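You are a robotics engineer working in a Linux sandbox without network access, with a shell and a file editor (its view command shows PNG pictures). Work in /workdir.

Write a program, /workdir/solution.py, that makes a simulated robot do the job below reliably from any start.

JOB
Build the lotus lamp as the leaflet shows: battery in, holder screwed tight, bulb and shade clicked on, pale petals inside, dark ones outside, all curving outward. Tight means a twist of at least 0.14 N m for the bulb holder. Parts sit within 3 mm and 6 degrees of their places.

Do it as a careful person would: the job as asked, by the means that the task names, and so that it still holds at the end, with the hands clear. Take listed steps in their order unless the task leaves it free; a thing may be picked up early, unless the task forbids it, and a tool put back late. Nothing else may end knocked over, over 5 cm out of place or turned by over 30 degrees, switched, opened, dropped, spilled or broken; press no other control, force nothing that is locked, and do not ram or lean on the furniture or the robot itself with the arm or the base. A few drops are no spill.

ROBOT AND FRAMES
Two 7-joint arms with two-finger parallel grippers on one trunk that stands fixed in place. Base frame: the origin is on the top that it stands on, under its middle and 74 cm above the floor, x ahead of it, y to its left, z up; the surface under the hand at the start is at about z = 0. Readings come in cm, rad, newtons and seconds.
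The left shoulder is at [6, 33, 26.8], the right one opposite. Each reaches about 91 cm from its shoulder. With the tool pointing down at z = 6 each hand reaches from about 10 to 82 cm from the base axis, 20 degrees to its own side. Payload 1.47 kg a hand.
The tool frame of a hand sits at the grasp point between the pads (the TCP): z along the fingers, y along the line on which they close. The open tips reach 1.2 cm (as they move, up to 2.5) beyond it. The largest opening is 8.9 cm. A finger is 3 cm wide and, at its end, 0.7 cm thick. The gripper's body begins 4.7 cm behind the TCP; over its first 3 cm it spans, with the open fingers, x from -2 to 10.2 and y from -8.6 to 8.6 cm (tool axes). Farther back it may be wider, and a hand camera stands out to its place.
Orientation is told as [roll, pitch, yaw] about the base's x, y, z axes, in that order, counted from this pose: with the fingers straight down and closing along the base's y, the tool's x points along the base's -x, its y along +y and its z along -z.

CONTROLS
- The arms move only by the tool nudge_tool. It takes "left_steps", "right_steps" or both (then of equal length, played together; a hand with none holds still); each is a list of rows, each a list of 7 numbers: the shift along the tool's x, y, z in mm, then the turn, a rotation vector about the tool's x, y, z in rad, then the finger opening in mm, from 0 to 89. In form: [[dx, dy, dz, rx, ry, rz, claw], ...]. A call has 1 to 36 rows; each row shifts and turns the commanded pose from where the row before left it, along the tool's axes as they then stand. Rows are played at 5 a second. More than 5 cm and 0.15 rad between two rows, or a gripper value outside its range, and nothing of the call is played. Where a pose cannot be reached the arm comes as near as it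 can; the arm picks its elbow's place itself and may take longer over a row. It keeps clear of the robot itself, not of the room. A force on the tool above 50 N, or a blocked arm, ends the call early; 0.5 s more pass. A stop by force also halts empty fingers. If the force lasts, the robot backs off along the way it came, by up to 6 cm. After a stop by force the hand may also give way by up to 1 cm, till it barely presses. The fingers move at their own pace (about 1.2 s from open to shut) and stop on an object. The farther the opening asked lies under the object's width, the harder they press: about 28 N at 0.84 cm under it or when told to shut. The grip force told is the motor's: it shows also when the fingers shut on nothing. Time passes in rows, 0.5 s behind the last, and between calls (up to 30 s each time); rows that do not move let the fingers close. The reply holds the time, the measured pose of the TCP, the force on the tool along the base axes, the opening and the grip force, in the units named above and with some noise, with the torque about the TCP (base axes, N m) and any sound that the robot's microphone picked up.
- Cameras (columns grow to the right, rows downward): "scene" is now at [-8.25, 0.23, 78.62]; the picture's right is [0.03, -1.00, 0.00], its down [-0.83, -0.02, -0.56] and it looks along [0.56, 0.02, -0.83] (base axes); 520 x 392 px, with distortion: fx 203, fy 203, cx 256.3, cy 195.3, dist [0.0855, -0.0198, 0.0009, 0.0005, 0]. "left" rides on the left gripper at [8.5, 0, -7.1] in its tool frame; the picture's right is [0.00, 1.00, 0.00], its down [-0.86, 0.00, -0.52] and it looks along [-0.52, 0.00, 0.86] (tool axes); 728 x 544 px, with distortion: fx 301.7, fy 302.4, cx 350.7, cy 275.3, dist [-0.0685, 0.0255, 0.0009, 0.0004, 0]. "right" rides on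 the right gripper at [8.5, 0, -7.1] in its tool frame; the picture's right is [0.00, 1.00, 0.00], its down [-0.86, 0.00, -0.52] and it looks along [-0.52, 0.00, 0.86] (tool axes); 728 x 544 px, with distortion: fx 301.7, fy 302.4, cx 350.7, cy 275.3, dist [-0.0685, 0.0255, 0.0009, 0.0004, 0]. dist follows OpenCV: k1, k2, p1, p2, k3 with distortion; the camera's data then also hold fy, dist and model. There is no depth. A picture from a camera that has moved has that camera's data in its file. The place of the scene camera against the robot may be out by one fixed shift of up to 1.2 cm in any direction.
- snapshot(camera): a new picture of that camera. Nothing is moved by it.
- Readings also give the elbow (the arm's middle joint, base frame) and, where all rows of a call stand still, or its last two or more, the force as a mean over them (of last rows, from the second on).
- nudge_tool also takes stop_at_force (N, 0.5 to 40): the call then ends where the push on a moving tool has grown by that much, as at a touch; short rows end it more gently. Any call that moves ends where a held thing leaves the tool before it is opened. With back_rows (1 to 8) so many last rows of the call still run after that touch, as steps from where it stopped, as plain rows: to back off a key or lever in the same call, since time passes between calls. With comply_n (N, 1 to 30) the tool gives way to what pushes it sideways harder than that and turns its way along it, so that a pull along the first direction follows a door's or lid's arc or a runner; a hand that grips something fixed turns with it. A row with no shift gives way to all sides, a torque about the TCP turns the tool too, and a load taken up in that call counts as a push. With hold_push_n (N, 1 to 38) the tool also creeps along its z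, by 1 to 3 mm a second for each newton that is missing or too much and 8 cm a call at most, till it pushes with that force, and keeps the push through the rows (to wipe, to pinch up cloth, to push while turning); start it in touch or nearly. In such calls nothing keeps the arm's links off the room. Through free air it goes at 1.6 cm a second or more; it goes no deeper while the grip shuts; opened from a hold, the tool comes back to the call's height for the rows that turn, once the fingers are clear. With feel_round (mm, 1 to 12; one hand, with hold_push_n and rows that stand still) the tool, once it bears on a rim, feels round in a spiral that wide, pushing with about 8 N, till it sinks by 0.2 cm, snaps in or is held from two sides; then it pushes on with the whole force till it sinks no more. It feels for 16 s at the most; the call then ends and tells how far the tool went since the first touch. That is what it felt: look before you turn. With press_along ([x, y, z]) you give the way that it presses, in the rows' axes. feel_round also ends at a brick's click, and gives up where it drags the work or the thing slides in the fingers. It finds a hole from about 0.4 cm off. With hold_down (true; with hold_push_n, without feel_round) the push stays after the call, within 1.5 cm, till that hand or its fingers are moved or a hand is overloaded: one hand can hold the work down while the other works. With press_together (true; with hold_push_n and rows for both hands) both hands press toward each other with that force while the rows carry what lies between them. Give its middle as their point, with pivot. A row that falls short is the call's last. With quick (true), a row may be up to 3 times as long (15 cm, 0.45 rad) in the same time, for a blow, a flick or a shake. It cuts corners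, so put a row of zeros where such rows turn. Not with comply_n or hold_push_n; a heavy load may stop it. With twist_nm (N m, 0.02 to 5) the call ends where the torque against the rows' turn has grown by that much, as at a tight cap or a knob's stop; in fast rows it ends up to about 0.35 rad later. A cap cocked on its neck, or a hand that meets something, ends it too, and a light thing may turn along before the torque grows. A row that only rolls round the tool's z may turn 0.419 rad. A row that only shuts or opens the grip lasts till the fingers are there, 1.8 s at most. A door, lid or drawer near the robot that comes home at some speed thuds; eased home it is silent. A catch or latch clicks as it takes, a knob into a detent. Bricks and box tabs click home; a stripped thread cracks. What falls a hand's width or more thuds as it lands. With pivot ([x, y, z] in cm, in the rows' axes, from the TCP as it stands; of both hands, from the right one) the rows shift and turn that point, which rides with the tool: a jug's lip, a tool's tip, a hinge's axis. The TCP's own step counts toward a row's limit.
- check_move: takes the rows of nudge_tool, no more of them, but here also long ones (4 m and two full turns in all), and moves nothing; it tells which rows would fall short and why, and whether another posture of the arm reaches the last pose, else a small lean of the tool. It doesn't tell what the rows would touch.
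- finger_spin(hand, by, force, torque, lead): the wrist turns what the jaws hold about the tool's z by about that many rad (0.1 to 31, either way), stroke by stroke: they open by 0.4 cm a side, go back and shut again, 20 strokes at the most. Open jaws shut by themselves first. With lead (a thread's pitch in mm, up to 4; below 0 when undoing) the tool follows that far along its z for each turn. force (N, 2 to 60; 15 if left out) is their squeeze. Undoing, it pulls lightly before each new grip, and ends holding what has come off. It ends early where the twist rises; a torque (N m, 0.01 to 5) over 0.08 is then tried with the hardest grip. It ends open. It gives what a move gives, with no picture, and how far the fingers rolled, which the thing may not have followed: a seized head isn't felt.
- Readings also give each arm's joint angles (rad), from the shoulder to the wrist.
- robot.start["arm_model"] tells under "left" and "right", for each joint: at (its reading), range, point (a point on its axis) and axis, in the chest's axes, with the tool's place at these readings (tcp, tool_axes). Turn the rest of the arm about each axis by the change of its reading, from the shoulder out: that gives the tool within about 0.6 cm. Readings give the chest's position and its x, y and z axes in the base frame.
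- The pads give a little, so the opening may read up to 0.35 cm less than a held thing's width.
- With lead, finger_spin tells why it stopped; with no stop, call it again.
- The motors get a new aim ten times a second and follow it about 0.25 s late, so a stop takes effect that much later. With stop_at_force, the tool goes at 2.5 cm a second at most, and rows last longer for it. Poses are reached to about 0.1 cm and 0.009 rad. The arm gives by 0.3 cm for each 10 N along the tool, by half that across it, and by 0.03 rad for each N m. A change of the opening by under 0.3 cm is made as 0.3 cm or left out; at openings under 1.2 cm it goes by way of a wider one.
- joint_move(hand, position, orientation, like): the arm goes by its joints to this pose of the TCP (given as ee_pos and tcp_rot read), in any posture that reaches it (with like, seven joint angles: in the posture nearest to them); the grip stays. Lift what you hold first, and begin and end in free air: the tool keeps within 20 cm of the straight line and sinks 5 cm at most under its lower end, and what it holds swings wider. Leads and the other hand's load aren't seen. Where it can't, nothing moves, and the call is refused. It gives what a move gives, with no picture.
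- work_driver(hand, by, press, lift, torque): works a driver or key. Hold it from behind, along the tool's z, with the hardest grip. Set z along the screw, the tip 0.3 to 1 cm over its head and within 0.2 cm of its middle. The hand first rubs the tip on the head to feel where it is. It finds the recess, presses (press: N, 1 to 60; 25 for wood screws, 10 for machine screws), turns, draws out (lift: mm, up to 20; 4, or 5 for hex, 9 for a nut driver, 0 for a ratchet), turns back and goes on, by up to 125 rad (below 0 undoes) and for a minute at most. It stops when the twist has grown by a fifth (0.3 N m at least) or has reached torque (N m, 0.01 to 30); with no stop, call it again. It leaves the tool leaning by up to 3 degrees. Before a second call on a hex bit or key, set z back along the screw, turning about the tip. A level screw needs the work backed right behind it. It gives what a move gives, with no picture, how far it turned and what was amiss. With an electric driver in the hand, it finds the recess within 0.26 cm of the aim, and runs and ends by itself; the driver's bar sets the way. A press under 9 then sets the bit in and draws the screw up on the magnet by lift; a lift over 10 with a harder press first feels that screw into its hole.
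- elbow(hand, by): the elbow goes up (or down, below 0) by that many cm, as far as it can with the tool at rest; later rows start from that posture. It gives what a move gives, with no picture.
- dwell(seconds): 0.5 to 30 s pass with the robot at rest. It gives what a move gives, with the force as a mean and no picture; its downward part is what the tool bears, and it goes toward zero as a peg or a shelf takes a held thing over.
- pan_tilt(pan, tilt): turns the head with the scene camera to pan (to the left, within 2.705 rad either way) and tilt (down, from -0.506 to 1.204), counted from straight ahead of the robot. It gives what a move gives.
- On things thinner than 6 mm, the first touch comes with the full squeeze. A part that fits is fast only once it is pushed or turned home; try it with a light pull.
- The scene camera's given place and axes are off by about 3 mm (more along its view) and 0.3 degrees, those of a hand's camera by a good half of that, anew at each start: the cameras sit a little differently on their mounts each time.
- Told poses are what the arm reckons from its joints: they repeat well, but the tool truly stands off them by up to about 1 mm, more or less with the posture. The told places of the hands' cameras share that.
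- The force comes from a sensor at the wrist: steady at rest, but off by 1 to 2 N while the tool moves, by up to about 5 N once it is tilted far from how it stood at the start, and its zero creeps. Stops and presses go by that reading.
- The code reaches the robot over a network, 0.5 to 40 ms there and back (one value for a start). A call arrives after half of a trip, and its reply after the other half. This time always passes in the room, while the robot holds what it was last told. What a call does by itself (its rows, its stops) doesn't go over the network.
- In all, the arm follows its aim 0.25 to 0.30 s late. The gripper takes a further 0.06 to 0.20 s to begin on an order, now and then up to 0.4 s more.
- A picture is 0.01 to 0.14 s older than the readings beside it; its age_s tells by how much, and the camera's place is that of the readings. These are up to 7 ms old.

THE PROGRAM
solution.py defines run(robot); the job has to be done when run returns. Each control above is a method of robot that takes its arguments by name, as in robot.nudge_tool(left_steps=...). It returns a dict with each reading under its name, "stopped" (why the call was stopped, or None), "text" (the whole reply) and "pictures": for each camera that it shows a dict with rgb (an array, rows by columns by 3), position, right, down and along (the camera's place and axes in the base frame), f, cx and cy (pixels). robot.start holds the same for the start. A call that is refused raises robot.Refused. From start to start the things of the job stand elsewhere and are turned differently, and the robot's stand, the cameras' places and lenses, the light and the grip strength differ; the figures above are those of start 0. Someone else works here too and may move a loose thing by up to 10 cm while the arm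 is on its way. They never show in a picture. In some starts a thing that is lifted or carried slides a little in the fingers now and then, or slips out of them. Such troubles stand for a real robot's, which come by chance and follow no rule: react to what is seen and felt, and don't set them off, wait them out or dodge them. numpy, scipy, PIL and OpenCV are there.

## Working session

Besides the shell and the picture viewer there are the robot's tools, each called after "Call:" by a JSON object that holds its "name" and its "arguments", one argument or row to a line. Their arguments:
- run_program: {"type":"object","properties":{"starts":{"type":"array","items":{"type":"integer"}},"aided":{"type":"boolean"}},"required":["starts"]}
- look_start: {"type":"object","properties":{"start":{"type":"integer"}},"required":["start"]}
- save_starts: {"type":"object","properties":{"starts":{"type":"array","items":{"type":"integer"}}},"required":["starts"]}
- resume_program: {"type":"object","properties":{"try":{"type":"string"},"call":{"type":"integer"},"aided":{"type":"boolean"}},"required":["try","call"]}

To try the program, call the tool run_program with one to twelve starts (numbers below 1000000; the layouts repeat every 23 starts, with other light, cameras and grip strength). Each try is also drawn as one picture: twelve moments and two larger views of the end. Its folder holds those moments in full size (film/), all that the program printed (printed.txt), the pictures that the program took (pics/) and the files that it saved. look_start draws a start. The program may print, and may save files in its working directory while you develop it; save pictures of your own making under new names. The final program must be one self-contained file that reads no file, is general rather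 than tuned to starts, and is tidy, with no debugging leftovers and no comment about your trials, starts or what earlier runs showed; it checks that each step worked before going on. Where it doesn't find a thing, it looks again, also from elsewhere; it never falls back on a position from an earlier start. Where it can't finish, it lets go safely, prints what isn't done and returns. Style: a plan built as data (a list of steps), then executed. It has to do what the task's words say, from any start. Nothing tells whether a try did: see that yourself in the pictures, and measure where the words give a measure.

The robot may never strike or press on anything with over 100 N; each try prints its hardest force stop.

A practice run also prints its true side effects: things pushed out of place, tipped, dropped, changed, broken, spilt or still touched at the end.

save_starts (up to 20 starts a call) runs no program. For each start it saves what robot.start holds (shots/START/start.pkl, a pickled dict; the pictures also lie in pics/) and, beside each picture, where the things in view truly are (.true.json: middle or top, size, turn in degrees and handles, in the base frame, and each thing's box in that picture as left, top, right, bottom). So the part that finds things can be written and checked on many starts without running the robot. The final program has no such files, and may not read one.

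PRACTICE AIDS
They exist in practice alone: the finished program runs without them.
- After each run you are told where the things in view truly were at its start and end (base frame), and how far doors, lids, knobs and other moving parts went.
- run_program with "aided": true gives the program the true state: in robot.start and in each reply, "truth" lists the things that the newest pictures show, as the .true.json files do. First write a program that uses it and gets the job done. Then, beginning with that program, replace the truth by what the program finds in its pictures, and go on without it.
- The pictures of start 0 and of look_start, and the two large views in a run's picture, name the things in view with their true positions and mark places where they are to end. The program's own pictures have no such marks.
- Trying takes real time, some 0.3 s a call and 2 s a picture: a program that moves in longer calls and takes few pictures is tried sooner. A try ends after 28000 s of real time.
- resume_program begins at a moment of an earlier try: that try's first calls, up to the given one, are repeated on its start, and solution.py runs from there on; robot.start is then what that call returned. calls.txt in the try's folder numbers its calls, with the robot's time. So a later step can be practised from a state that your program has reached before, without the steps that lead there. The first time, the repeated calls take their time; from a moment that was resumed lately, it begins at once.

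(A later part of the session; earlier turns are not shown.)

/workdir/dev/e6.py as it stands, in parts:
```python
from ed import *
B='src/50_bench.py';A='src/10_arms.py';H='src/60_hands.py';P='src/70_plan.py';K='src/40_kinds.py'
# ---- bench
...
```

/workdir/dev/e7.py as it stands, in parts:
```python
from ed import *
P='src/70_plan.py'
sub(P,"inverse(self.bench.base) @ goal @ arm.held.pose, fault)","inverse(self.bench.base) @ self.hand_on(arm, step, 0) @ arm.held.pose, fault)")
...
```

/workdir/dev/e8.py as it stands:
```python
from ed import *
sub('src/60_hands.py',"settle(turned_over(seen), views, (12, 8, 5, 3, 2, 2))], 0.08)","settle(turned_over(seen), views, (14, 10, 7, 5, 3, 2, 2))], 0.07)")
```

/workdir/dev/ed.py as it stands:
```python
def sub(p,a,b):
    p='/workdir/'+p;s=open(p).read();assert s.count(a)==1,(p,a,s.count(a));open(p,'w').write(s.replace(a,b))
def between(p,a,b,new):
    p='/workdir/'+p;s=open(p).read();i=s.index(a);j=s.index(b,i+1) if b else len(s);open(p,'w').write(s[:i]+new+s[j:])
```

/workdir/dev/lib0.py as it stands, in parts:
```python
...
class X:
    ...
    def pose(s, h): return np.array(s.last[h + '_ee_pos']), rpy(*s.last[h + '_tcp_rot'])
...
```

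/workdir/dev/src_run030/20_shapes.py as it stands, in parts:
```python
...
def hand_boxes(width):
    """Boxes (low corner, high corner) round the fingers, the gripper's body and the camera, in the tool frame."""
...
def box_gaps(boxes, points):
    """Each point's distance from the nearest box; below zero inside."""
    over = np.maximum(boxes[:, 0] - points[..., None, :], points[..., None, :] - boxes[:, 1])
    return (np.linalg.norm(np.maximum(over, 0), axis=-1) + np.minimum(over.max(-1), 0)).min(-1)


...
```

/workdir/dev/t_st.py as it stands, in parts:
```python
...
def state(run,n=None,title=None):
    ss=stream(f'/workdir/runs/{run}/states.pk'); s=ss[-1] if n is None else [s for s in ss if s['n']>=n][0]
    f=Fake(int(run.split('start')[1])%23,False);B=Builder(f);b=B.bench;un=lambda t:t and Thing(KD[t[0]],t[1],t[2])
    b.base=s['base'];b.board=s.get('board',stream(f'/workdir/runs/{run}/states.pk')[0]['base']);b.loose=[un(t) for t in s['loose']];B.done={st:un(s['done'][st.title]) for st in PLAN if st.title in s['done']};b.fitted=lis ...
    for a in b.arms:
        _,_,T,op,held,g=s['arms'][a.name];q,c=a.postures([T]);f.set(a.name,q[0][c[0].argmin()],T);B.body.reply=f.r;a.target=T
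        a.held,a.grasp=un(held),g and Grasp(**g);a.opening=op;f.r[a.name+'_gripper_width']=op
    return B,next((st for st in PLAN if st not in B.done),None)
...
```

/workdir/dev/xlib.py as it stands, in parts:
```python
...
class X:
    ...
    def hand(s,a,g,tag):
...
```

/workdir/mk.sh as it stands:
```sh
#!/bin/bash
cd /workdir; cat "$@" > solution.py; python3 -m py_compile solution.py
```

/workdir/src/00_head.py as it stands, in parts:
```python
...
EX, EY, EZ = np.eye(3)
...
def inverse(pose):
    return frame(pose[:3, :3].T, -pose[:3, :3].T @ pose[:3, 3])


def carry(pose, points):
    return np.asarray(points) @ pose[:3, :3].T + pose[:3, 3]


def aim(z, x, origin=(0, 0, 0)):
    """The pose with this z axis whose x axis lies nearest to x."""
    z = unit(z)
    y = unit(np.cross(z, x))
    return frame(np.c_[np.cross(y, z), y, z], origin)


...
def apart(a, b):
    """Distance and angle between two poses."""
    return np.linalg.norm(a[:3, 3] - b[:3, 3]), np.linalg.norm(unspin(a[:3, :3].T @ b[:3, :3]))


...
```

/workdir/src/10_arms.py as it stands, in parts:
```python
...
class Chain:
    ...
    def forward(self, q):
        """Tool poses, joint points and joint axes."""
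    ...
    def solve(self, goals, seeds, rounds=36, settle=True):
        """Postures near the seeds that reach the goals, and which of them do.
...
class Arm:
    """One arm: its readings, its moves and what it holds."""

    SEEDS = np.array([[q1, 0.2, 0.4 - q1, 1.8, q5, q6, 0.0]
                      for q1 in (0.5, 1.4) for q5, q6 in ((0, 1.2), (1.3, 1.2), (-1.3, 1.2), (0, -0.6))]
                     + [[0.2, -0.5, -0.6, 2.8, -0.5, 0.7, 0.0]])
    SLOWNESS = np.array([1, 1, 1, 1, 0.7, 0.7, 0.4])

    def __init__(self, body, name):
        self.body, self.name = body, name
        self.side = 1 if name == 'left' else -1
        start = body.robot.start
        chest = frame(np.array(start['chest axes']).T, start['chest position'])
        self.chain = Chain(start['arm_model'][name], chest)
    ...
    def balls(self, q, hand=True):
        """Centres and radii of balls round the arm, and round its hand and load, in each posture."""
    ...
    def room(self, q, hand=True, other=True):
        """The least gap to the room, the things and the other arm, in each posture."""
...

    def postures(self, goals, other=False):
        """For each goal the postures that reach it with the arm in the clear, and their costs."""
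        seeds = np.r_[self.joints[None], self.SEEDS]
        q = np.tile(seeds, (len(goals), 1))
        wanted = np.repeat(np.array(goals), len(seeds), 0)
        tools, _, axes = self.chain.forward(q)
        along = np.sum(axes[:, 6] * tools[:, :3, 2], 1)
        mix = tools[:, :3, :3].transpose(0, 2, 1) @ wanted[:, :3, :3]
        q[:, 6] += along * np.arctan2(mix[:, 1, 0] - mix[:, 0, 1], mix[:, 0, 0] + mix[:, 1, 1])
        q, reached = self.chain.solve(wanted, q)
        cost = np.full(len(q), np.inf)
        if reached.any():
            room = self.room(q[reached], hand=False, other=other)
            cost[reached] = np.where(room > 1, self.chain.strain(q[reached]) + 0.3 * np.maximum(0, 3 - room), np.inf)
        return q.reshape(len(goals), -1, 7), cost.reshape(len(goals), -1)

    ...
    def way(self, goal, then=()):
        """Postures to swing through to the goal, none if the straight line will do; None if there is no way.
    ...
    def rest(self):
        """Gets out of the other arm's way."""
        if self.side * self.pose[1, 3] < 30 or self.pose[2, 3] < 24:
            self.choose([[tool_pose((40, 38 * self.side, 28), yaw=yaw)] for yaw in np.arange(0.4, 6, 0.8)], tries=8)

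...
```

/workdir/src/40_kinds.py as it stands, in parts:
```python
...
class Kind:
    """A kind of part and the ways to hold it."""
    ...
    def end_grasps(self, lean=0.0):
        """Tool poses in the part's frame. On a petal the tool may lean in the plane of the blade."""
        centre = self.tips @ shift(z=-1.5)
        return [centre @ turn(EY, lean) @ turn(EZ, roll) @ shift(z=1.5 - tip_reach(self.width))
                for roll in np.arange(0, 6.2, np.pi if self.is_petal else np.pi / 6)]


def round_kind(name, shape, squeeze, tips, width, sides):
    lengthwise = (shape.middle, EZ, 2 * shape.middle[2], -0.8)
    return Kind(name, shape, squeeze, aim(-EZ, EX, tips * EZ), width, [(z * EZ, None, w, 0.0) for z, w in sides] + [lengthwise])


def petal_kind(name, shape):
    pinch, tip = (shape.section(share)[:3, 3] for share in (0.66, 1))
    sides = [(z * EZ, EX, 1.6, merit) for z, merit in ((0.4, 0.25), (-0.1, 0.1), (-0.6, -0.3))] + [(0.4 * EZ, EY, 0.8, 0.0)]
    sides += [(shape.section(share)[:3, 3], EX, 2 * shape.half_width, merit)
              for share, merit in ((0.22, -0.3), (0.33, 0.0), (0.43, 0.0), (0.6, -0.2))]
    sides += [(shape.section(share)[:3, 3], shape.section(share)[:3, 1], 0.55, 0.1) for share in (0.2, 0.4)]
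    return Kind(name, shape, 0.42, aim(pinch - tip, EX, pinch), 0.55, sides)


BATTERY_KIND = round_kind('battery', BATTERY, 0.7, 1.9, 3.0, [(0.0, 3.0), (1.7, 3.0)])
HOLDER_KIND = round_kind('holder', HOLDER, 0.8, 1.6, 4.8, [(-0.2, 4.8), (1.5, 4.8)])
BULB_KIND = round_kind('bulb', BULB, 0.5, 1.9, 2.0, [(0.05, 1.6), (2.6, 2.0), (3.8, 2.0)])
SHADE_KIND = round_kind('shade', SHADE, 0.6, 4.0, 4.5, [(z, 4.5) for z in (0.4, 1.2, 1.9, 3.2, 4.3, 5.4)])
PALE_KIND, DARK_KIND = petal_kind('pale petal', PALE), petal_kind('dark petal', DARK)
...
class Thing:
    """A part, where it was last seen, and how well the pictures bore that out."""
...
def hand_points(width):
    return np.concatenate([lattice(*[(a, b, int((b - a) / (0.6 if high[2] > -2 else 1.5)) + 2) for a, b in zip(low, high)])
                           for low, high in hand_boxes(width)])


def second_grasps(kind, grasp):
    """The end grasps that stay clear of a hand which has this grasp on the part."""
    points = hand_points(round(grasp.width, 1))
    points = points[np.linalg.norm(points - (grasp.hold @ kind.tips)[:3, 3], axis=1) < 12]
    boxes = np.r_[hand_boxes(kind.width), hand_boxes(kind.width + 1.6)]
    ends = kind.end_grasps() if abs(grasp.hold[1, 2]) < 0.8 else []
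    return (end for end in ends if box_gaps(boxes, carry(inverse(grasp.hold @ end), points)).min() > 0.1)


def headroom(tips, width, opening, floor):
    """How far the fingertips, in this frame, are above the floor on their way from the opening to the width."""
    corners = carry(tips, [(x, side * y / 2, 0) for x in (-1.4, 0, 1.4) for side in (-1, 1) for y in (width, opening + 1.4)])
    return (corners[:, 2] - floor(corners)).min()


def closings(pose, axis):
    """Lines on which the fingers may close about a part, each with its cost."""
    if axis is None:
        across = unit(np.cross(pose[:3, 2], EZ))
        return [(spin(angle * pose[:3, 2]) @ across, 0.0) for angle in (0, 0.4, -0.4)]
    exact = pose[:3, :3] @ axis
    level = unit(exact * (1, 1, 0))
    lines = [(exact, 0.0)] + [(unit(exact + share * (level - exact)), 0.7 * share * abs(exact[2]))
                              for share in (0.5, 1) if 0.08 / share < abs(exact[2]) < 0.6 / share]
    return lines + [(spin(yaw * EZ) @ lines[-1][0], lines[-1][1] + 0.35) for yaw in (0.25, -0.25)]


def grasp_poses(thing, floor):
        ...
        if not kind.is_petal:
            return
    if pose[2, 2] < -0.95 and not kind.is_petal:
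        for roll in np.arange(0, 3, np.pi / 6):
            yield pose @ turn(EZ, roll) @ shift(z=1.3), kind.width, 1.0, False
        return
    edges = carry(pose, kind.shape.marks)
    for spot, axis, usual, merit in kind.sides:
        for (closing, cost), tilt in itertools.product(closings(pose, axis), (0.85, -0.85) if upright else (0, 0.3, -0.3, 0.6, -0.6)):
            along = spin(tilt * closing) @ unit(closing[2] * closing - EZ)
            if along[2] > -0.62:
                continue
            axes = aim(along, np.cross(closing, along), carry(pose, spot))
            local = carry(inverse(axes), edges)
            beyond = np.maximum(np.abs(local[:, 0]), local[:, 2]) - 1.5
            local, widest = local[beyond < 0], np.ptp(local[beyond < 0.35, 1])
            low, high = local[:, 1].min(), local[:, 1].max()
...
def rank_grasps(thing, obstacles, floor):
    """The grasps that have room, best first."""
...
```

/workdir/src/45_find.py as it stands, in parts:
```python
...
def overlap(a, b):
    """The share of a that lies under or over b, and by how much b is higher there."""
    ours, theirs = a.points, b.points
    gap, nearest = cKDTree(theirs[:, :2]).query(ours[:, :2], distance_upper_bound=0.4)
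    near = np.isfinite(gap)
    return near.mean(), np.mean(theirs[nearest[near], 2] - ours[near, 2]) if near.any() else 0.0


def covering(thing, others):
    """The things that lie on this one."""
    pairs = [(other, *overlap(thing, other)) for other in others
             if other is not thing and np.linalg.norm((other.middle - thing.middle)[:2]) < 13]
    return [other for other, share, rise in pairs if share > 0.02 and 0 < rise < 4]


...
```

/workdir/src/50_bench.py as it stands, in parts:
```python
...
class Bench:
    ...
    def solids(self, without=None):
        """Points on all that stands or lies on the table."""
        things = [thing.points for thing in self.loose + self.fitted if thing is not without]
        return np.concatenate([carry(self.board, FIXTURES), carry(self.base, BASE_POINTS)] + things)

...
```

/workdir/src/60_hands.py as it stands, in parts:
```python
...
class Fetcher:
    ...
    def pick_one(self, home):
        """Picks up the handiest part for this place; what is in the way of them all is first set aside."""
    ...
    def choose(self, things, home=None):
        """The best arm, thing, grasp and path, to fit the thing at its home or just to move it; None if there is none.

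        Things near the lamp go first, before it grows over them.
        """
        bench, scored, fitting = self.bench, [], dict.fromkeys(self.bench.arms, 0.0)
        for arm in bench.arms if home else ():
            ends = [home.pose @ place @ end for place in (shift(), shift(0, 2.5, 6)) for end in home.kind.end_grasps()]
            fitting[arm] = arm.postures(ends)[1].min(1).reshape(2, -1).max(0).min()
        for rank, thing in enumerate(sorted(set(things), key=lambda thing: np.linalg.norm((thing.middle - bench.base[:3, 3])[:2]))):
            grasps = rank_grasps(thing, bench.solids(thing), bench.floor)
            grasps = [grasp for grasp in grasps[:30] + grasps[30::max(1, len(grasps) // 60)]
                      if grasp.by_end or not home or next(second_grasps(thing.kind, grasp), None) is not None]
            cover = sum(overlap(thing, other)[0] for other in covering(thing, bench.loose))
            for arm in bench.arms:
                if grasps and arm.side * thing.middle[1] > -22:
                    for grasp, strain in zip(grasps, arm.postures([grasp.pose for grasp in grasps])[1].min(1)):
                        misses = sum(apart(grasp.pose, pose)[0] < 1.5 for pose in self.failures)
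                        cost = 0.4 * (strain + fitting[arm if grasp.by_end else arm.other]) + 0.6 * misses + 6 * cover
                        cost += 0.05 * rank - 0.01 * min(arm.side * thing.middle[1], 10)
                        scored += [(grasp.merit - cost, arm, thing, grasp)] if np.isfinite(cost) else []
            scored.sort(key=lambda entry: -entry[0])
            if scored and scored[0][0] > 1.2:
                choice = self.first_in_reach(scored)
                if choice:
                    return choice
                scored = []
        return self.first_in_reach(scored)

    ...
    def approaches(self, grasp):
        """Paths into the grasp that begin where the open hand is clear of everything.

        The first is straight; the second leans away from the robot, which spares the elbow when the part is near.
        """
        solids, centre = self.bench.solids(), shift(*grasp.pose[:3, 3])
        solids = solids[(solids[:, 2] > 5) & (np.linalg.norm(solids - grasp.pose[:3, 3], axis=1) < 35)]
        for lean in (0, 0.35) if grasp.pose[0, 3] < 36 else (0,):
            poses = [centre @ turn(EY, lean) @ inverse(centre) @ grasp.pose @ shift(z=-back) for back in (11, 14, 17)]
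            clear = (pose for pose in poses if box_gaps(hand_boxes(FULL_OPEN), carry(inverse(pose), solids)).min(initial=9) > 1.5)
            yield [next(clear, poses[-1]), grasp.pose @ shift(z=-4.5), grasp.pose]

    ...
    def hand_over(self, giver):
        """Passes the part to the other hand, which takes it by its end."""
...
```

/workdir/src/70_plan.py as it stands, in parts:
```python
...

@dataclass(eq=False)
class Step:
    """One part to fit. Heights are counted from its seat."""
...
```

```bash
cd /workdir/dev; cat > e9.py <<'EOF'
from ed import *
B='src/50_bench.py';A='src/10_arms.py';H='src/60_hands.py';P='src/70_plan.py';K='src/40_kinds.py'
between(K,"def round_kind","def petal_kind",'''def round_kind(name, shape, squeeze, tips, width, sides):
    sides = [(z * EZ, None, across, merit) for z, across, merit in sides] + [(shape.middle, EZ, 2 * shape.middle[2], -0.8)]
    return Kind(name, shape, squeeze, aim(-EZ, EX, tips * EZ), width, sides)


''')
sub(K,"[(0.0, 3.0), (1.7, 3.0)])","[(0.0, 3.0, 0), (1.7, 3.0, -0.6)])")
sub(K,"[(-0.2, 4.8), (1.5, 4.8)])","[(-0.2, 4.8, 0), (1.5, 4.8, -0.6)])")
sub(K,"[(0.05, 1.6), (2.6, 2.0), (3.8, 2.0)])","[(0.05, 1.6, 0), (2.6, 2.0, -0.6), (3.8, 2.0, -0.6)])")
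sub(K,"[(z, 4.5) for z in (0.4, 1.2, 1.9, 3.2, 4.3, 5.4)]","[(z, 4.5, -0.6 * (z > 2)) for z in (0.4, 1.2, 1.9, 3.2, 4.3, 5.4)]")
sub(K,"for share in (0.5, 1) if","for share in (0.25, 0.5, 1) if")
sub(K,'''@dataclass
class Grasp:''','''@dataclass(eq=False)
class Grasp:''')
between(K,"def second_grasps","def headroom",'''def second_grasps(kind, grasp):
    """The end grasps that stay clear of a hand which has this grasp on the part, across its length."""
    points = hand_points(round(grasp.width, 1))
    points = points[np.linalg.norm(points - (grasp.hold @ kind.tips)[:3, 3], axis=1) < 12]
    boxes = np.r_[hand_boxes(kind.width), hand_boxes(kind.width + 1.6)]
    ends = kind.end_grasps() if abs(grasp.hold[1, 2]) < 0.8 else []
    return (end for end in ends if box_gaps(boxes, carry(inverse(grasp.hold @ end), points)).min() > 0.1)


@functools.lru_cache(500)
def leads_on(kind, grasp):
    """Whether a part in this grasp can be fitted, at once or by the other hand."""
    return grasp.by_end or next(second_grasps(kind, grasp), None) is not None


''')
sub(K,"else (0, 0.3, -0.3, 0.6, -0.6)):","else TILTS):")
sub(K,'''def closings(pose''','''TILTS = (0, 0.3, -0.3, 0.6, -0.6)


def closings(pose''')
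sub(A,'''    def postures(self''','''    def may_reach(self, pose):
        """A quick test that rules out the poses that are too far away."""
        return np.linalg.norm(carry(pose, -26 * EZ) - self.chain.points[1]) < 69.5

    def postures(self''')
between(H,"            grasps = rank_grasps(thing","            scored.sort",'''            ranked = rank_grasps(thing, bench.solids(thing), bench.floor)
            cover = sum(overlap(thing, other)[0] for other in covering(thing, bench.loose))
            for arm in bench.arms:
                grasps = [grasp for grasp in ranked if arm.may_reach(grasp.pose) and arm.side * thing.middle[1] > -22]
                grasps = [grasp for grasp in grasps[:30] + grasps[30::max(1, len(grasps) // 60)]
                          if not home or leads_on(thing.kind, grasp)]
                strains = arm.postures([grasp.pose for grasp in grasps])[1].min(1) if grasps else []
                for grasp, strain in zip(grasps, strains):
                    misses = sum(apart(grasp.pose, pose)[0] < 1.5 for pose in self.failures)
                    cost = 0.4 * (strain + fitting[arm if grasp.by_end else arm.other]) + 0.6 * misses + 6 * cover
                    cost += 0.05 * rank - 0.01 * min(arm.side * thing.middle[1], 10)
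                    scored += [(grasp.merit - cost, arm, thing, grasp)] if np.isfinite(cost) else []
''')
sub(H,"The first is straight; the second leans away from the robot, which spares the elbow when the part is near.","The first is straight; the second leans, which spares the elbow when the part is near or far.")
sub(H,"for lean in (0, 0.35) if grasp.pose[0, 3] < 36 else (0,):","for lean in [0] + [0.35] * int(centre[0, 3] < 36) + [-0.35] * int(centre[0, 3] > 56):")
EOF
python3 e9.py; timeout 550 python3 t_3.py 2>&1 | uniq -c| tail -40
```

```text
      1 030_start5 shade clicked on
      1 shade [55.92 14.31  3.12] axis [ 0.17 -0.98 -0.  ] low 0.85 poses 122 ranked 125 second 56 covers 0
      1    merits [1.42 1.42 1.33 1.33 1.32] reach [np.int64(60), np.int64(32)]
      1    pick l shade [56. 14.  3.] w4.5/5.9 at [-1.1 -0.   4.3] tilt 0.00 m1.42 t0 cpu5
      1 True
      1 030_start6 dark petal in socket 8
      1 dark petal [65.22 10.56  0.99] axis [0.19 0.92 0.34] low -0.55 poses 33 ranked 66 second 46 covers 0
      1    merits [1.89 1.88 1.78 1.77 1.75] reach [np.int64(0), np.int64(0)]
      1 dark petal in socket 8: no dark petal can be grasped
      1    pick l dark petal [65. 11.  1.] w5.3/6.7 at [0.  0.4 6.2] tilt 0.70 m1.15 t37 cpu8
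      1 True
      1 030_start8 bulb clicked on
      1 bulb [53.37 -3.68  1.86] axis [-0.51 -0.86  0.05] low 0.9 poses 24 ranked 9 second 0 covers 0
      1    merits [0.74 0.74 0.44 0.44 0.28] reach [np.int64(7), np.int64(9)]
      1    pick r bulb [53. -4.  2.] w4.6/6.0 at [-1.6 -0.1  2.3] tilt 0.05 m0.74 t2 cpu9
      1    pick r bulb [60. -4.  2.] w1.6/3.0 at [-1.8 -0.1  0.1] tilt 0.00 m2.01 t27 cpu10
      1 True
```

```bash
cd /workdir/dev; cat > t_10.py <<'EOF'
exec(open('t_st.py').read())
B,st=state('030_start6',948);b=B.bench;F=B.fetcher;L,R=b.arms
t=[t for t in b.loose if t.kind is st.kind][0]
gs=[g for g in rank_grasps(t,b.solids(t),b.floor) if L.may_reach(g.pose)]
print(L.joints,L.pose[:3,3],R.pose[:3,3]);R.rest()
q,c=L.postures([g.pose for g in gs])
for g,qq,cc in zip(gs,q,c):
    print(g.pose[:3,3],'z',g.pose[:3,2],round(g.width,1),round(g.merit,2),leads_on(t.kind,g),round(np.linalg.norm(carry(g.pose, -26 * EZ) - L.chain.points[1]),1),cc.min().round(1),np.isfinite(cc).sum(),qq[cc.argmin()] if np.isfinite(cc).any() else '',[L.way(p[0],p[1:]) is not None for p in F.approaches(g)] if np.isfinite(cc).any() else '')
print(L.chain.low,L.chain.high)
EOF
timeout 550 python3 t_10.py 2>&1 | tail -40
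```

```text
[ 0.5  -0.22 -0.52  2.35 -0.51  0.67  1.  ] [53.68 37.51 23.11] [ 40. -38.  28.]
[65.75  9.84  2.38] z [-0.34 -0.55 -0.76] 5.3 1.35 False 69.4 inf 0  
[65.82 11.23  2.37] z [-0.34 -0.55 -0.76] 5.4 1.22 False 69.3 inf 0  
[65.82 11.23  2.37] z [-0.34 -0.55 -0.76] 5.4 1.17 False 69.3 inf 0  
[65.75  9.84  2.38] z [-0.34 -0.55 -0.76] 5.3 1.15 True 69.4 inf 0  
[65.9  10.09  2.72] z [-0.34 -0.55 -0.76] 5.3 0.95 False 69.5 inf 0  
[65.62  9.33  2.63] z [-0.29 -0.28 -0.91] 5.3 0.89 False 69.1 inf 0  
[65.9  10.09  2.72] z [-0.34 -0.55 -0.76] 5.3 0.75 True 69.5 inf 0  
[65.62  9.33  2.63] z [-0.29 -0.28 -0.91] 5.3 0.69 True 69.1 inf 0  
[65.67 10.04  2.71] z [-0.27 -0.55 -0.79] 5.3 0.53 False 67.3 inf 0  
[65.67 10.04  2.71] z [-0.27 -0.55 -0.79] 5.3 0.33 False 67.3 inf 0  
[ 0.1  -1.92 -2.95  0.55 -2.95 -1.56 -2.95] [2.95 1.96 2.95 3.06 2.95 3.01 2.95]
```

```bash
cd /workdir/dev; cat > t_10.py <<'EOF'
exec(open('t_st.py').read())
B,st=state('030_start6',948);b=B.bench;F=B.fetcher;L,R=b.arms
t=[t for t in b.loose if t.kind is st.kind][0]
gs=[g for g in rank_grasps(t,b.solids(t),b.floor) if L.may_reach(g.pose)]
for g in (gs[3],gs[7],gs[8],gs[9]):
    print(g.pose[:3,3],g.pose[:3,2],g.pose[:3,0])
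    q,c=L.postures([g.pose]);q=q[0];T=L.chain.forward(q)[0]
    q2,ok=L.chain.solve(np.array([g.pose]*len(q)),q,20,False)
    for a,x,y,o in zip(q,T,q2,ok): print('  ',a,np.round(apart(x,g.pose),2),y,o,L.room(y[None],False,False))
print(L.chain.points)
EOF
timeout 550 python3 t_10.py 2>&1 | tail -60
```

```text
[65.75  9.84  2.38] [-0.34 -0.55 -0.76] [ 0.17 -0.84  0.52]
   [ 0.43  1.2  -0.6   0.96  1.15  1.61 -1.72] [0. 0.] [ 0.43  1.2  -0.6   0.96  1.15  1.61 -1.72] True [-1.64]
   [ 0.42  1.19 -0.56  0.97  1.12  1.59 -1.72] [0. 0.] [ 0.42  1.19 -0.56  0.97  1.12  1.59 -1.72] True [-1.61]
   [ 0.44  1.2  -0.62  0.96  1.17  1.62 -1.72] [0. 0.] [ 0.44  1.2  -0.62  0.96  1.17  1.62 -1.72] True [-1.65]
   [ 0.41  1.18 -0.54  0.97  1.1   1.59 -1.71] [0. 0.] [ 0.41  1.18 -0.54  0.97  1.1   1.59 -1.71] True [-1.59]
   [ 0.13  1.77 -1.22  0.55 -1.33 -1.56  1.87] [20.63  0.71] [ 0.3   1.53 -0.93  0.55 -1.51 -1.72  1.53] False [-4.12]
   [ 0.46  1.22 -0.66  0.96  1.21  1.64 -1.73] [0. 0.] [ 0.46  1.22 -0.66  0.96  1.21  1.64 -1.73] True [-1.69]
   [ 0.53  1.28 -0.87  0.95  1.39  1.73 -1.75] [0. 0.] [ 0.53  1.28 -0.87  0.95  1.39  1.73 -1.75] True [-2.32]
   [ 0.42  1.19 -0.57  0.97  1.13  1.6  -1.72] [0. 0.] [ 0.42  1.19 -0.57  0.97  1.13  1.6  -1.72] True [-1.62]
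   [ 0.1   1.63 -0.82  0.55 -1.74 -1.48  1.85] [17.5   0.65] [ 0.31  1.53 -0.88  0.55 -1.59 -1.72  1.53] False [-4.13]
   [ 0.32  1.14 -0.33  0.98  0.93  1.5  -1.67] [0. 0.] [ 0.32  1.14 -0.33  0.98  0.93  1.5  -1.67] True [-1.38]
[65.62  9.33  2.63] [-0.29 -0.28 -0.91] [ 0.03 -0.96  0.28]
   [ 0.48  1.09 -0.43  1.02  0.73  1.41 -1.6 ] [0. 0.] [ 0.48  1.09 -0.43  1.02  0.73  1.41 -1.6 ] True [-0.47]
   [ 0.46  1.08 -0.4   1.02  0.7   1.4  -1.6 ] [0. 0.] [ 0.46  1.08 -0.4   1.02  0.7   1.4  -1.6 ] True [-0.48]
   [ 0.48  1.09 -0.43  1.02  0.74  1.41 -1.61] [0. 0.] [ 0.48  1.09 -0.43  1.02  0.74  1.41 -1.61] True [-0.47]
   [ 0.44  1.07 -0.35  1.03  0.66  1.38 -1.58] [0. 0.] [ 0.44  1.07 -0.35  1.03  0.66  1.38 -1.58] True [-0.49]
   [ 0.14  1.54 -1.13  0.55 -1.71 -1.47  1.84] [20.29  0.7 ] [ 0.43  1.52 -1.19  0.55 -1.59 -1.72  1.54] False [-4.68]
   [ 0.53  1.11 -0.55  1.01  0.83  1.45 -1.64] [0. 0.] [ 0.53  1.11 -0.55  1.01  0.83  1.45 -1.64] True [-0.44]
   [ 0.68  1.25 -0.94  0.99  1.18  1.61 -1.72] [0. 0.] [ 0.68  1.25 -0.94  0.99  1.18  1.61 -1.72] True [-1.29]
   [ 0.47  1.08 -0.42  1.02  0.73  1.41 -1.6 ] [0. 0.] [ 0.47  1.08 -0.42  1.02  0.73  1.41 -1.6 ] True [-0.47]
   [ 0.18  1.68 -1.5   0.55 -1.32 -1.56  1.85] [20.61  0.7 ] [ 0.44  1.52 -1.25  0.55 -1.52 -1.71  1.54] False [-4.71]
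   [ 0.43  1.07 -0.32  1.03  0.64  1.38 -1.57] [0. 0.] [ 0.43  1.07 -0.32  1.03  0.64  1.38 -1.57] True [-0.49]
[65.67 10.04  2.71] [-0.27 -0.55 -0.79] [-0.12  0.83 -0.54]
   [ 0.47  1.08 -0.54  1.15  1.1   1.46  1.32] [0. 0.] [ 0.47  1.08 -0.54  1.15  1.1   1.46  1.32] True [-0.47]
   [ 0.45  1.07 -0.52  1.15  1.08  1.45  1.32] [0. 0.] [ 0.45  1.07 -0.52  1.15  1.08  1.45  1.32] True [-0.46]
   [ 0.47  1.08 -0.56  1.15  1.11  1.47  1.32] [0. 0.] [ 0.47  1.08 -0.56  1.15  1.11  1.47  1.32] True [-0.48]
   [ 0.44  1.07 -0.5   1.15  1.07  1.44  1.33] [0. 0.] [ 0.44  1.07 -0.5   1.15  1.07  1.44  1.33] True [-0.46]
   [ 0.13  1.73 -1.17  0.55 -1.37 -1.56 -1.36] [18.85  0.64] [ 0.31  1.51 -0.94  0.55 -1.53 -1.67 -1.68] False [-4.09]
   [ 0.49  1.09 -0.59  1.15  1.14  1.48  1.31] [0. 0.] [ 0.49  1.09 -0.59  1.15  1.14  1.48  1.31] True [-0.49]
   [ 0.62  1.21 -0.9   1.14  1.4   1.64  1.27] [0. 0.] [ 0.62  1.21 -0.9   1.14  1.4   1.64  1.27] True [-1.19]
   [ 0.46  1.08 -0.53  1.15  1.09  1.45  1.32] [0. 0.] [ 0.46  1.08 -0.53  1.15  1.09  1.45  1.32] True [-0.47]
   [ 0.1   1.6  -0.84  0.55 -1.72 -1.47 -1.39] [15.91  0.58] [ 0.31  1.51 -0.89  0.55 -1.59 -1.67 -1.68] False [-4.09]
   [ 0.37  1.04 -0.36  1.16  0.95  1.38  1.36] [0. 0.] [ 0.37  1.04 -0.36  1.16  0.95  1.38  1.36] True [-0.39]
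[65.67 10.04  2.71] [-0.27 -0.55 -0.79] [ 0.12 -0.83  0.54]
   [ 0.47  1.08 -0.54  1.15  1.1   1.46 -1.82] [0. 0.] [ 0.47  1.08 -0.54  1.15  1.1   1.46 -1.82] True [-0.48]
   [ 0.45  1.07 -0.52  1.15  1.08  1.45 -1.82] [0. 0.] [ 0.45  1.07 -0.52  1.15  1.08  1.45 -1.82] True [-0.47]
   [ 0.47  1.08 -0.56  1.15  1.11  1.47 -1.82] [0. 0.] [ 0.47  1.08 -0.56  1.15  1.11  1.47 -1.82] True [-0.48]
   [ 0.44  1.07 -0.5   1.15  1.07  1.44 -1.81] [0. 0.] [ 0.44  1.07 -0.5   1.15  1.07  1.44 -1.81] True [-0.46]
   [ 0.13  1.73 -1.17  0.55 -1.37 -1.56  1.78] [18.85  0.64] [ 0.31  1.51 -0.94  0.55 -1.53 -1.67  1.46] False [-4.09]
   [ 0.49  1.09 -0.59  1.15  1.14  1.48 -1.83] [0. 0.] [ 0.49  1.09 -0.59  1.15  1.14  1.48 -1.83] True [-0.49]
   [ 0.62  1.21 -0.9   1.13  1.4   1.64 -1.87] [0. 0.] [ 0.62  1.21 -0.9   1.13  1.4   1.64 -1.87] True [-1.19]
   [ 0.46  1.08 -0.53  1.15  1.09  1.45 -1.82] [0. 0.] [ 0.46  1.08 -0.53  1.15  1.09  1.45 -1.82] True [-0.47]
   [ 0.1   1.6  -0.84  0.55 -1.72 -1.47  1.75] [15.91  0.58] [ 0.31  1.51 -0.89  0.55 -1.59 -1.67  1.46] False [-4.09]
   [ 0.37  1.04 -0.36  1.16  0.95  1.38 -1.78] [0. 0.] [ 0.37  1.04 -0.36  1.16  0.95  1.38 -1.78] True [-0.39]
[[ 6.   32.99 26.8 ]
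 [ 6.   32.99 26.8 ]
 [ 0.2  37.75 55.13]
 [ 4.82 35.62 56.43]
 [36.25 20.29 53.28]
 [36.25 20.29 53.28]
 [43.04 16.86 43.58]]
```

```bash
cd /workdir/dev; cat > t_10.py <<'EOF'
exec(open('t_st.py').read())
B,st=state('030_start6',948);b=B.bench;F=B.fetcher;L,R=b.arms
t=[t for t in b.loose if t.kind is st.kind][0]
gs=[g for g in rank_grasps(t,b.solids(t),b.floor) if L.may_reach(g.pose)]
for g in (gs[3],gs[7]):
    print(g.pose[:3,3],g.pose[:3,2],g.pose[:3,0])
    S=np.array([[.4,1.1,q3,1,-.9*q3,1.4,-1.7] for q3 in np.arange(-1.5,2.1,.3)])
    q2,ok=L.chain.solve(np.array([g.pose]*len(S)),S)
    for s,y,o in zip(S,q2,ok):
        c,r=L.balls(y[None],False);d,i=b.body.obstacles.query(c[0]);k=(d-r).argmin()
        print('  ',s[2].round(1),y,o,L.room(y[None],False,False),k,b.body.obstacles.data[i[k]],L.chain.strain(y).round(1))
EOF
timeout 550 python3 t_10.py 2>&1 | tail -60
```

```text
[65.75  9.84  2.38] [-0.34 -0.55 -0.76] [ 0.17 -0.84  0.52]
   -1.5 [ 0.56  1.33 -0.99  0.95  1.5   1.79 -1.76] True [-2.83] 4 [13.48 21.51 26.7 ] 0.8
   -1.2 [ 0.5   1.26 -0.8   0.96  1.32  1.69 -1.75] True [-2.01] 4 [13.48 21.51 26.7 ] 0.6
   -0.9 [ 0.41  1.19 -0.56  0.97  1.11  1.59 -1.72] True [-1.6] 3 [13.48 23.01 26.7 ] 0.5
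   -0.6 [ 0.38  1.17 -0.47  0.97  1.04  1.56 -1.7 ] True [-1.52] 3 [13.48 23.01 26.7 ] 0.5
   -0.3 [ 0.36  1.16 -0.42  0.98  1.    1.54 -1.69] True [-1.47] 3 [13.48 23.01 26.7 ] 0.6
   0.0 [ 0.36  1.16 -0.43  0.97  1.01  1.54 -1.69] True [-1.48] 3 [13.48 23.01 26.7 ] 0.5
   0.3 [ 0.34  1.15 -0.39  0.98  0.97  1.52 -1.68] True [-1.43] 3 [13.48 23.01 26.7 ] 0.6
   0.6 [ 0.35  1.15 -0.41  0.98  0.99  1.53 -1.69] True [-1.46] 3 [13.48 23.01 26.7 ] 0.6
   0.9 [ 0.35  1.15 -0.4   0.98  0.99  1.53 -1.69] True [-1.45] 3 [13.48 23.01 26.7 ] 0.6
   1.2 [ 0.34  1.15 -0.4   0.98  0.98  1.53 -1.69] True [-1.45] 3 [13.48 23.01 26.7 ] 0.6
   1.5 [ 0.1   1.96  2.95  1.41 -2.13  2.23 -0.8 ] False [-2.97] 4 [16.07 23.01 22.2 ] 9.9
   1.8 [ 0.1   1.96  2.95  1.34 -2.14  2.22 -0.83] False [-2.97] 4 [16.07 23.01 22.2 ] 9.9
[65.62  9.33  2.63] [-0.29 -0.28 -0.91] [ 0.03 -0.96  0.28]
   -1.5 [ 0.73  1.33 -1.14  0.98  1.36  1.7  -1.74] True [-2.22] 5 [13.47 18.51 26.7 ] 0.7
   -1.2 [ 0.67  1.24 -0.91  0.99  1.15  1.6  -1.71] True [-1.23] 4 [13.48 21.51 26.7 ] 0.6
   -0.9 [ 0.59  1.15 -0.69  1.    0.95  1.5  -1.67] True [-0.65] 4 [13.48 21.51 26.7 ] 0.4
   -0.6 [ 0.48  1.09 -0.43  1.02  0.74  1.41 -1.61] True [-0.47] 3 [13.48 23.01 26.7 ] 0.3
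   -0.3 [ 0.39  1.06 -0.26  1.03  0.59  1.36 -1.55] True [-0.51] 3 [13.48 23.01 26.7 ] 0.3
   0.0 [ 0.37  1.05 -0.22  1.03  0.56  1.35 -1.54] True [-0.51] 3 [13.48 23.01 26.7 ] 0.3
   0.3 [ 0.37  1.05 -0.22  1.03  0.56  1.35 -1.54] True [-0.51] 3 [13.48 23.01 26.7 ] 0.3
   0.6 [ 0.36  1.05 -0.2   1.04  0.53  1.34 -1.53] True [-0.52] 3 [13.48 23.01 26.7 ] 0.4
   0.9 [ 0.36  1.05 -0.2   1.04  0.54  1.34 -1.53] True [-0.52] 3 [13.48 23.01 26.7 ] 0.4
   1.2 [ 0.37  1.05 -0.2   1.03  0.54  1.34 -1.54] True [-0.52] 3 [13.48 23.01 26.7 ] 0.4
   1.5 [ 0.1   0.87  1.68  3.06 -2.17  0.5   1.37] False [0.14] 11 [13.47 18.51 26.7 ] 6.1
   1.8 [ 0.1   1.96  2.85  1.08 -2.38  2.21 -0.97] False [-2.97] 4 [16.07 23.01 22.2 ] 8.7
```

```bash
cd /workdir/dev; cat > t_10.py <<'EOF'
exec(open('t_st.py').read())
B,st=state('030_start6',948);b=B.bench;F=B.fetcher;L,R=b.arms
t=[t for t in b.loose if t.kind is st.kind][0]
gs=[g for g in rank_grasps(t,b.solids(t),b.floor) if np.linalg.norm(carry(g.pose, -26 * EZ) - L.chain.points[1])<72]
rng=np.random.default_rng(0)
for g in gs:
    S=rng.uniform(L.chain.low,L.chain.high,(150,7));S[:,0]=rng.uniform(-.3,2,150)
    q2,ok=L.chain.solve(np.array([g.pose]*len(S)),S,40);q2=q2[ok]
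    if len(q2):
        r=L.room(q2,False,False);i=r.argmax();print(g.pose[:3,3],g.pose[:3,2],round(g.merit,2),leads_on(t.kind,g),len(q2),r[i].round(1),q2[i],L.chain.strain(q2[i]).round(1))
print('R')
for g in rank_grasps(t,b.solids(t),b.floor): print(np.linalg.norm(carry(g.pose, -26 * EZ) - R.chain.points[1]).round(),end=' ')
EOF
timeout 550 python3 t_10.py 2>&1 | tail -60
```

```text
[65.75 10.56  2.28] [-0.38 -0.28 -0.88] 1.59 False 50 -1.5 [0.17 1.18 0.14 0.8  0.24 1.49 1.76] 2.0
[65.69  9.24  2.31] [-0.38 -0.28 -0.88] 1.54 False 53 -1.6 [0.16 1.21 0.2  0.76 0.18 1.49 1.8 ] 2.3
[65.75 10.56  2.28] [-0.38 -0.28 -0.88] 1.51 True 63 -1.4 [ 0.15  1.19  0.19  0.8   0.19  1.48 -1.37] 2.3
[65.81 11.73  2.28] [-0.38 -0.28 -0.88] 1.37 True 72 7.7 [ 2.94 -1.48 -1.84  0.78 -0.87  1.64 -1.03] 3.4
[65.75  9.84  2.38] [-0.34 -0.55 -0.76] 1.35 False 72 9.0 [ 2.74 -1.6  -1.7   0.99 -0.82  1.46  2.14] 1.3
[65.69  9.24  2.31] [-0.38 -0.28 -0.88] 1.34 True 61 -1.6 [ 0.16  1.21  0.2   0.76  0.18  1.49 -1.34] 2.3
[65.55 10.06  2.31] [-0.29  0.02 -0.96] 1.25 False 57 -1.1 [ 0.53  1.18 -0.45  0.82  0.48  1.5   1.69] 0.4
[65.81 11.73  2.28] [-0.38 -0.28 -0.88] 1.22 False 63 7.7 [ 2.93 -1.5  -1.81  0.78 -0.9   1.65  2.12] 3.4
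[65.82 11.23  2.37] [-0.34 -0.55 -0.76] 1.22 False 65 9.0 [ 2.72 -1.68 -1.55  0.99 -0.97  1.54  2.17] 1.4
[65.5   8.79  2.33] [-0.29  0.02 -0.96] 1.17 True 53 -1.3 [ 0.5   1.19 -0.36  0.77  0.41  1.51  1.74] 0.6
[65.82 11.23  2.37] [-0.34 -0.55 -0.76] 1.17 False 69 9.0 [ 2.72 -1.72 -1.48  0.98 -1.05  1.57 -0.96] 1.6
[65.61 11.2   2.31] [-0.29  0.02 -0.96] 1.16 True 61 -0.9 [ 0.53  1.16 -0.46  0.87  0.48  1.49 -1.48] 0.3
[65.55 10.06  2.31] [-0.29  0.02 -0.96] 1.15 True 65 -1.0 [ 0.51  1.17 -0.42  0.83  0.45  1.49 -1.44] 0.4
[65.75  9.84  2.38] [-0.34 -0.55 -0.76] 1.15 True 62 9.0 [ 2.75 -1.73 -1.46  0.97 -1.06  1.57 -0.94] 1.8
[65.85  9.36  2.69] [-0.38 -0.28 -0.88] 1.14 False 58 -1.6 [0.15 1.22 0.23 0.74 0.15 1.5  1.81] 2.5
[65.61 11.2   2.31] [-0.29  0.02 -0.96] 1.03 False 62 -0.9 [ 0.52  1.16 -0.46  0.87  0.48  1.49  1.67] 0.3
[65.5   8.79  2.33] [-0.29  0.02 -0.96] 0.97 True 60 -1.3 [ 0.49  1.19 -0.34  0.77  0.39  1.51 -1.4 ] 0.6
[65.9  10.09  2.72] [-0.34 -0.55 -0.76] 0.95 False 69 9.3 [ 2.74 -1.67 -1.56  0.97 -0.96  1.53  2.18] 1.5
[65.85  9.36  2.69] [-0.38 -0.28 -0.88] 0.94 True 64 -1.7 [ 0.17  1.21  0.18  0.74  0.2   1.51 -1.35] 2.3
[65.62  9.33  2.63] [-0.29 -0.28 -0.91] 0.89 False 74 13.1 [ 2.84 -1.58 -1.6   0.99 -1.15  1.59  2.24] 2.0
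[65.71 13.09  2.32] [-0.29  0.02 -0.96] 0.78 True 53 -0.6 [ 0.54  1.14 -0.52  0.92  0.52  1.48 -1.53] 0.3
[65.9  10.09  2.72] [-0.34 -0.55 -0.76] 0.75 True 53 9.3 [ 2.74 -1.63 -1.63  0.97 -0.88  1.49 -0.99] 1.4
[65.62  9.33  2.63] [-0.29 -0.28 -0.91] 0.69 True 56 13.1 [ 2.84 -1.6  -1.57  0.99 -1.18  1.61 -0.89] 2.1
[65.48  4.23  3.06] [-0.29 -0.28 -0.91] 0.69 True 50 -0.8 [ 0.52  1.15 -0.43  0.89  0.76  1.44  1.64] 0.3
[65.71 13.09  2.32] [-0.29  0.02 -0.96] 0.58 False 46 -0.7 [ 0.52  1.13 -0.47  0.92  0.48  1.46  1.63] 0.3
[65.67 10.04  2.71] [-0.27 -0.55 -0.79] 0.53 False 69 9.2 [ 2.64 -1.64 -1.62  1.16 -0.96  1.38  2.18] 1.0
[65.48  4.23  3.06] [-0.29 -0.28 -0.91] 0.49 True 50 -0.8 [ 0.52  1.15 -0.44  0.88  0.76  1.44 -1.51] 0.3
[65.67 10.04  2.71] [-0.27 -0.55 -0.79] 0.33 False 56 9.2 [ 2.64 -1.58 -1.71  1.17 -0.86  1.34 -0.99] 1.0
R
82.0 81.0 81.0 76.0 82.0 78.0 83.0 81.0 76.0 86.0 76.0 85.0 86.0 82.0 78.0 82.0 78.0 83.0 81.0 76.0 77.0 82.0 87.0 82.0 89.0 85.0 83.0 77.0 78.0 79.0 81.0 74.0 87.0 90.0 78.0 79.0 90.0 80.0 79.0 89.0 85.0 83.0 77.0 80.0 81.0 74.0 78.0 82.0 76.0 79.0 77.0 90.0 85.0 84.0 81.0 82.0 76.0 90.0 84.0 80.0 81.0 76.0 88.0 80.0 76.0 88.0 
```

```bash
cd /workdir/dev; cat > e10.py <<'EOF'
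from ed import *
A='src/10_arms.py'
sub(A,"+ [[0.2, -0.5, -0.6, 2.8, -0.5, 0.7, 0.0]])","+ [[0.2, -0.5, -0.6, 2.8, -0.5, 0.7, 0.0], [2.6, -1.5, -1.6, 1.2, -1.0, 1.5, 0.0]])")
sub(A,"< 69.5","< 70.5")
EOF
python3 e10.py; cat > t_10.py <<'EOF'
exec(open('t_st.py').read())
B,st=state('030_start6',948);B.body.robot.v=True;B.fetcher.pick_one(Thing(st.kind,B.bench.base@st.seat));B.fetcher.hand_over(B.bench.arms[0])
EOF
timeout 550 python3 t_10.py 2>&1 | tail -60; cd ..; python3 -c "
import cv2
im=cv2.imread('start0/pics/000_scene.png');cv2.imwrite('v/a.png',cv2.resize(im,None,fx=2,fy=2,interpolation=cv2.INTER_CUBIC))"
```

```text
   pick l dark petal [65. 11.  1.] w5.3/6.7 at [-0.2  0.2  6.5] tilt 0.66 m0.53 t0 cpu2
3 J l [60.63 34.51 59.39] [ 1.72 -0.74 -1.08  1.34 -0.61  1.3   1.5 ]
5 J l [68.62 16.1  11.41] [ 2.67 -1.5  -1.57  0.93 -0.86  1.6   2.09]
6 n l [68.62 16.1  11.41] [ 2.67 -1.5  -1.57  0.93 -0.86  1.6   2.09] 
7 n l [66.88 12.52  6.27] [ 2.64 -1.58 -1.6   1.1  -0.91  1.46  2.15] 
8 n l [66.61 11.97  5.48] [ 2.64 -1.59 -1.61  1.11 -0.91  1.44  2.16] 
11 n l [65.67 10.04  2.71] [ 2.64 -1.63 -1.64  1.16 -0.94  1.38  2.18] 
11 n l [65.67 10.04  2.71] [ 2.64 -1.63 -1.64  1.16 -0.94  1.38  2.18] 
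13 n l [65.67 10.04  4.71] [ 2.64 -1.6  -1.62  1.17 -0.93  1.4   2.19] 
14 n l [68.62 16.1  12.41] [ 2.68 -1.49 -1.56  0.92 -0.85  1.61  2.1 ] 
17 J l [33.42 37.85 16.78] [ 1.72 -1.   -1.26  2.39 -0.95  2.01  0.51]
18 n l [33.42 37.85  8.78] [ 1.8  -1.03 -1.49  2.46 -1.1   1.87  0.57] 
21 n l [33.42 37.85  4.78] [ 1.85 -1.06 -1.62  2.47 -1.19  1.8   0.61] 
22 n l [33.42 37.85  4.78] [ 1.85 -1.06 -1.62  2.47 -1.19  1.8   0.61] 
23 n l [35.48 34.81 15.52] [ 1.89 -0.98 -1.36  2.31 -0.95  1.98  0.56] 
27 J l [36.85 32.06 21.62] [ 1.7  -1.13 -1.15  2.22 -0.78  1.89 -2.2 ]
27 n l [36.85 32.06 21.62] [ 1.7  -1.13 -1.15  2.22 -0.78  1.89 -2.2 ] 
29 n l [43.69 36.03 21.49] [ 1.7  -1.   -1.38  1.96 -0.66  1.77 -1.75] 
30 n l [43.63 47.85 20.61] [ 1.56 -1.15 -1.44  1.77 -0.69  1.89 -2.05] 
31 n l [35.2  47.89 21.14] [ 1.14 -1.25 -1.22  2.16 -0.7   1.8  -2.07] 
   pick l dark petal [34. 38.  3.] w1.8/3.2 at [-0.2 -1.1  0.8] tilt 0.19 m2.11 t31 cpu3
33 J l [54.8  26.66 47.59] [ 1.19 -0.95 -0.98  2.33  0.73  0.39 -2.2 ]
36 J l [27.61 39.47 14.79] [ 1.37 -0.87 -0.98  2.74  2.17 -1.22 -2.64]
37 n l [27.61 39.47 14.79] [ 1.37 -0.87 -0.98  2.74  2.17 -1.22 -2.64] 
38 n l [28.3  40.52  8.41] [ 1.44 -0.75 -1.22  2.82  1.98 -1.01 -2.55] 
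39 n l [28.4  40.69  7.43] [ 1.46 -0.73 -1.27  2.83  1.95 -0.97 -2.53] 
42 n l [28.77 41.25  4.  ] [ 1.58 -0.64 -1.46  2.85  1.81 -0.84 -2.43] 
42 n l [28.77 41.25  4.  ] [ 1.58 -0.64 -1.46  2.85  1.81 -0.84 -2.43] 
44 n l [28.77 41.25  6.  ] [ 1.5  -0.69 -1.35  2.83  1.89 -0.91 -2.51] 
45 n l [27.61 39.47 15.79] [ 1.35 -0.87 -0.95  2.72  2.21 -1.23 -2.68] 
47 J l [53.56 32.78 30.61] [ 0.48 -0.5  -0.45  2.6   0.91  0.18 -1.74]
49 J l [43.66 27.43 17.57] [ 0.88 -0.31 -1.01  2.47  0.45  0.95 -1.91]
51 J r [44.08 12.39 28.79] [ 0.62  0.07  0.12  2.    0.9   0.71 -0.07]
52 n r [44.08 12.39 28.79] [ 0.62  0.07  0.12  2.    0.9   0.71 -0.07] 
53 n r [44.08 14.27 26.85] [ 0.64  0.14  0.14  1.98  0.92  0.65 -0.09] 
55 n r [44.08 17.26 23.77] [ 0.67  0.24  0.17  1.94  0.95  0.57 -0.11] 
56 n r [44.08 17.26 23.77] [ 0.67  0.24  0.17  1.94  0.95  0.57 -0.11] 
57 n l [43.66 27.43 17.57] [ 0.88 -0.31 -1.01  2.47  0.45  0.95 -1.91] 
58 n l [43.64 29.19 20.  ] [ 0.82 -0.36 -0.99  2.42  0.38  1.03 -1.87] 
58 n l [43.6  32.11 24.06] [ 0.76 -0.41 -0.98  2.33  0.3   1.17 -1.82] 
```

View /workdir/v/a.png

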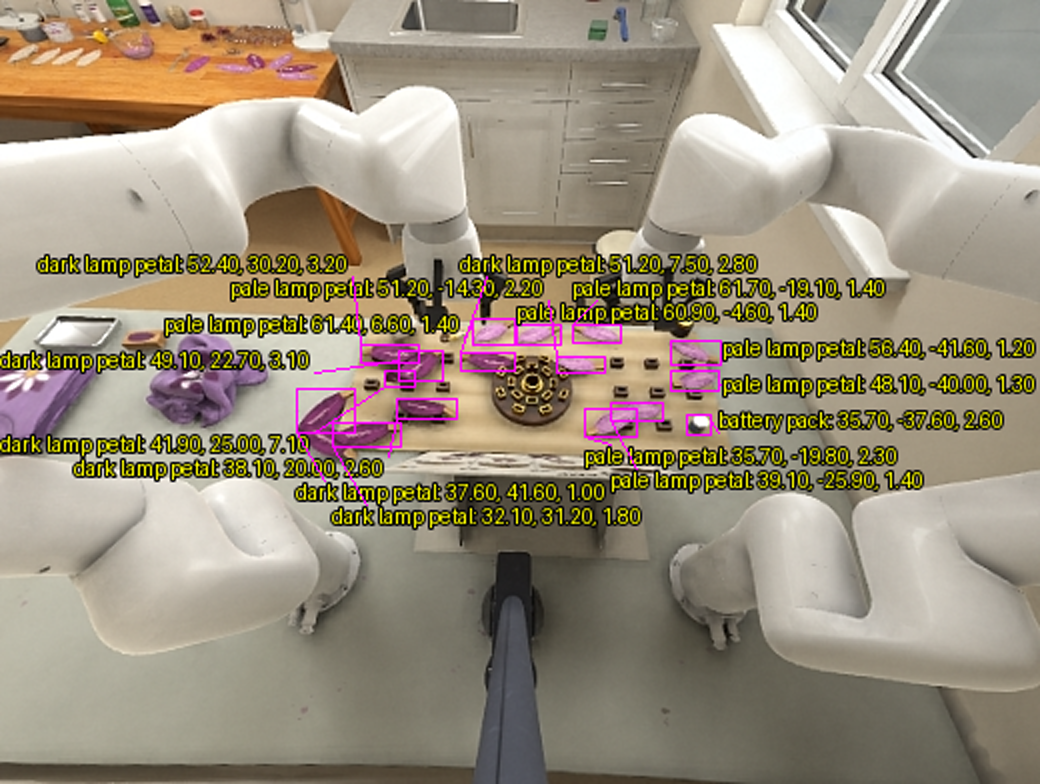

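```bash
cd /workdir/dev; (timeout 550 python3 t_plan.py 030_start6 030_start19 2>&1 | tail -12) & (timeout 550 python3 t_plan.py 030_start5 030_start8 2>&1 | tail -12); wait; cd ..; ./mk.sh src/*.py dev/devlib.py dev/log.py
```

```text
030_start5 20 t 942 calls 580 cpu 28 picks 21 worst merits [0.72 1.03 1.14 1.19]
030_start8 20 t 1052 calls 635 cpu 37 picks 23 worst merits [0.51 0.54 0.66 1.32]
dark petal in socket 8: no dark petal can be grasped
dark petal in socket 8: no dark petal can be grasped
dark petal in socket 8: no dark petal can be grasped
dark petal in socket 8: no dark petal can be grasped
dark petal in socket 8: no dark petal can be grasped
dark petal in socket 8: no dark petal can be grasped
dark petal in socket 8: no dark petal can be grasped
dark petal in socket 8: no dark petal can be grasped
dark petal in socket 8: no dark petal can be grasped
dark petal in socket 8: no dark petal can be grasped
dark petal in socket 8: no dark petal can be grasped
030_start19 19 t 1299 calls 803 cpu 38 picks 21 worst merits [0.51 1.23 1.46 1.48]
```

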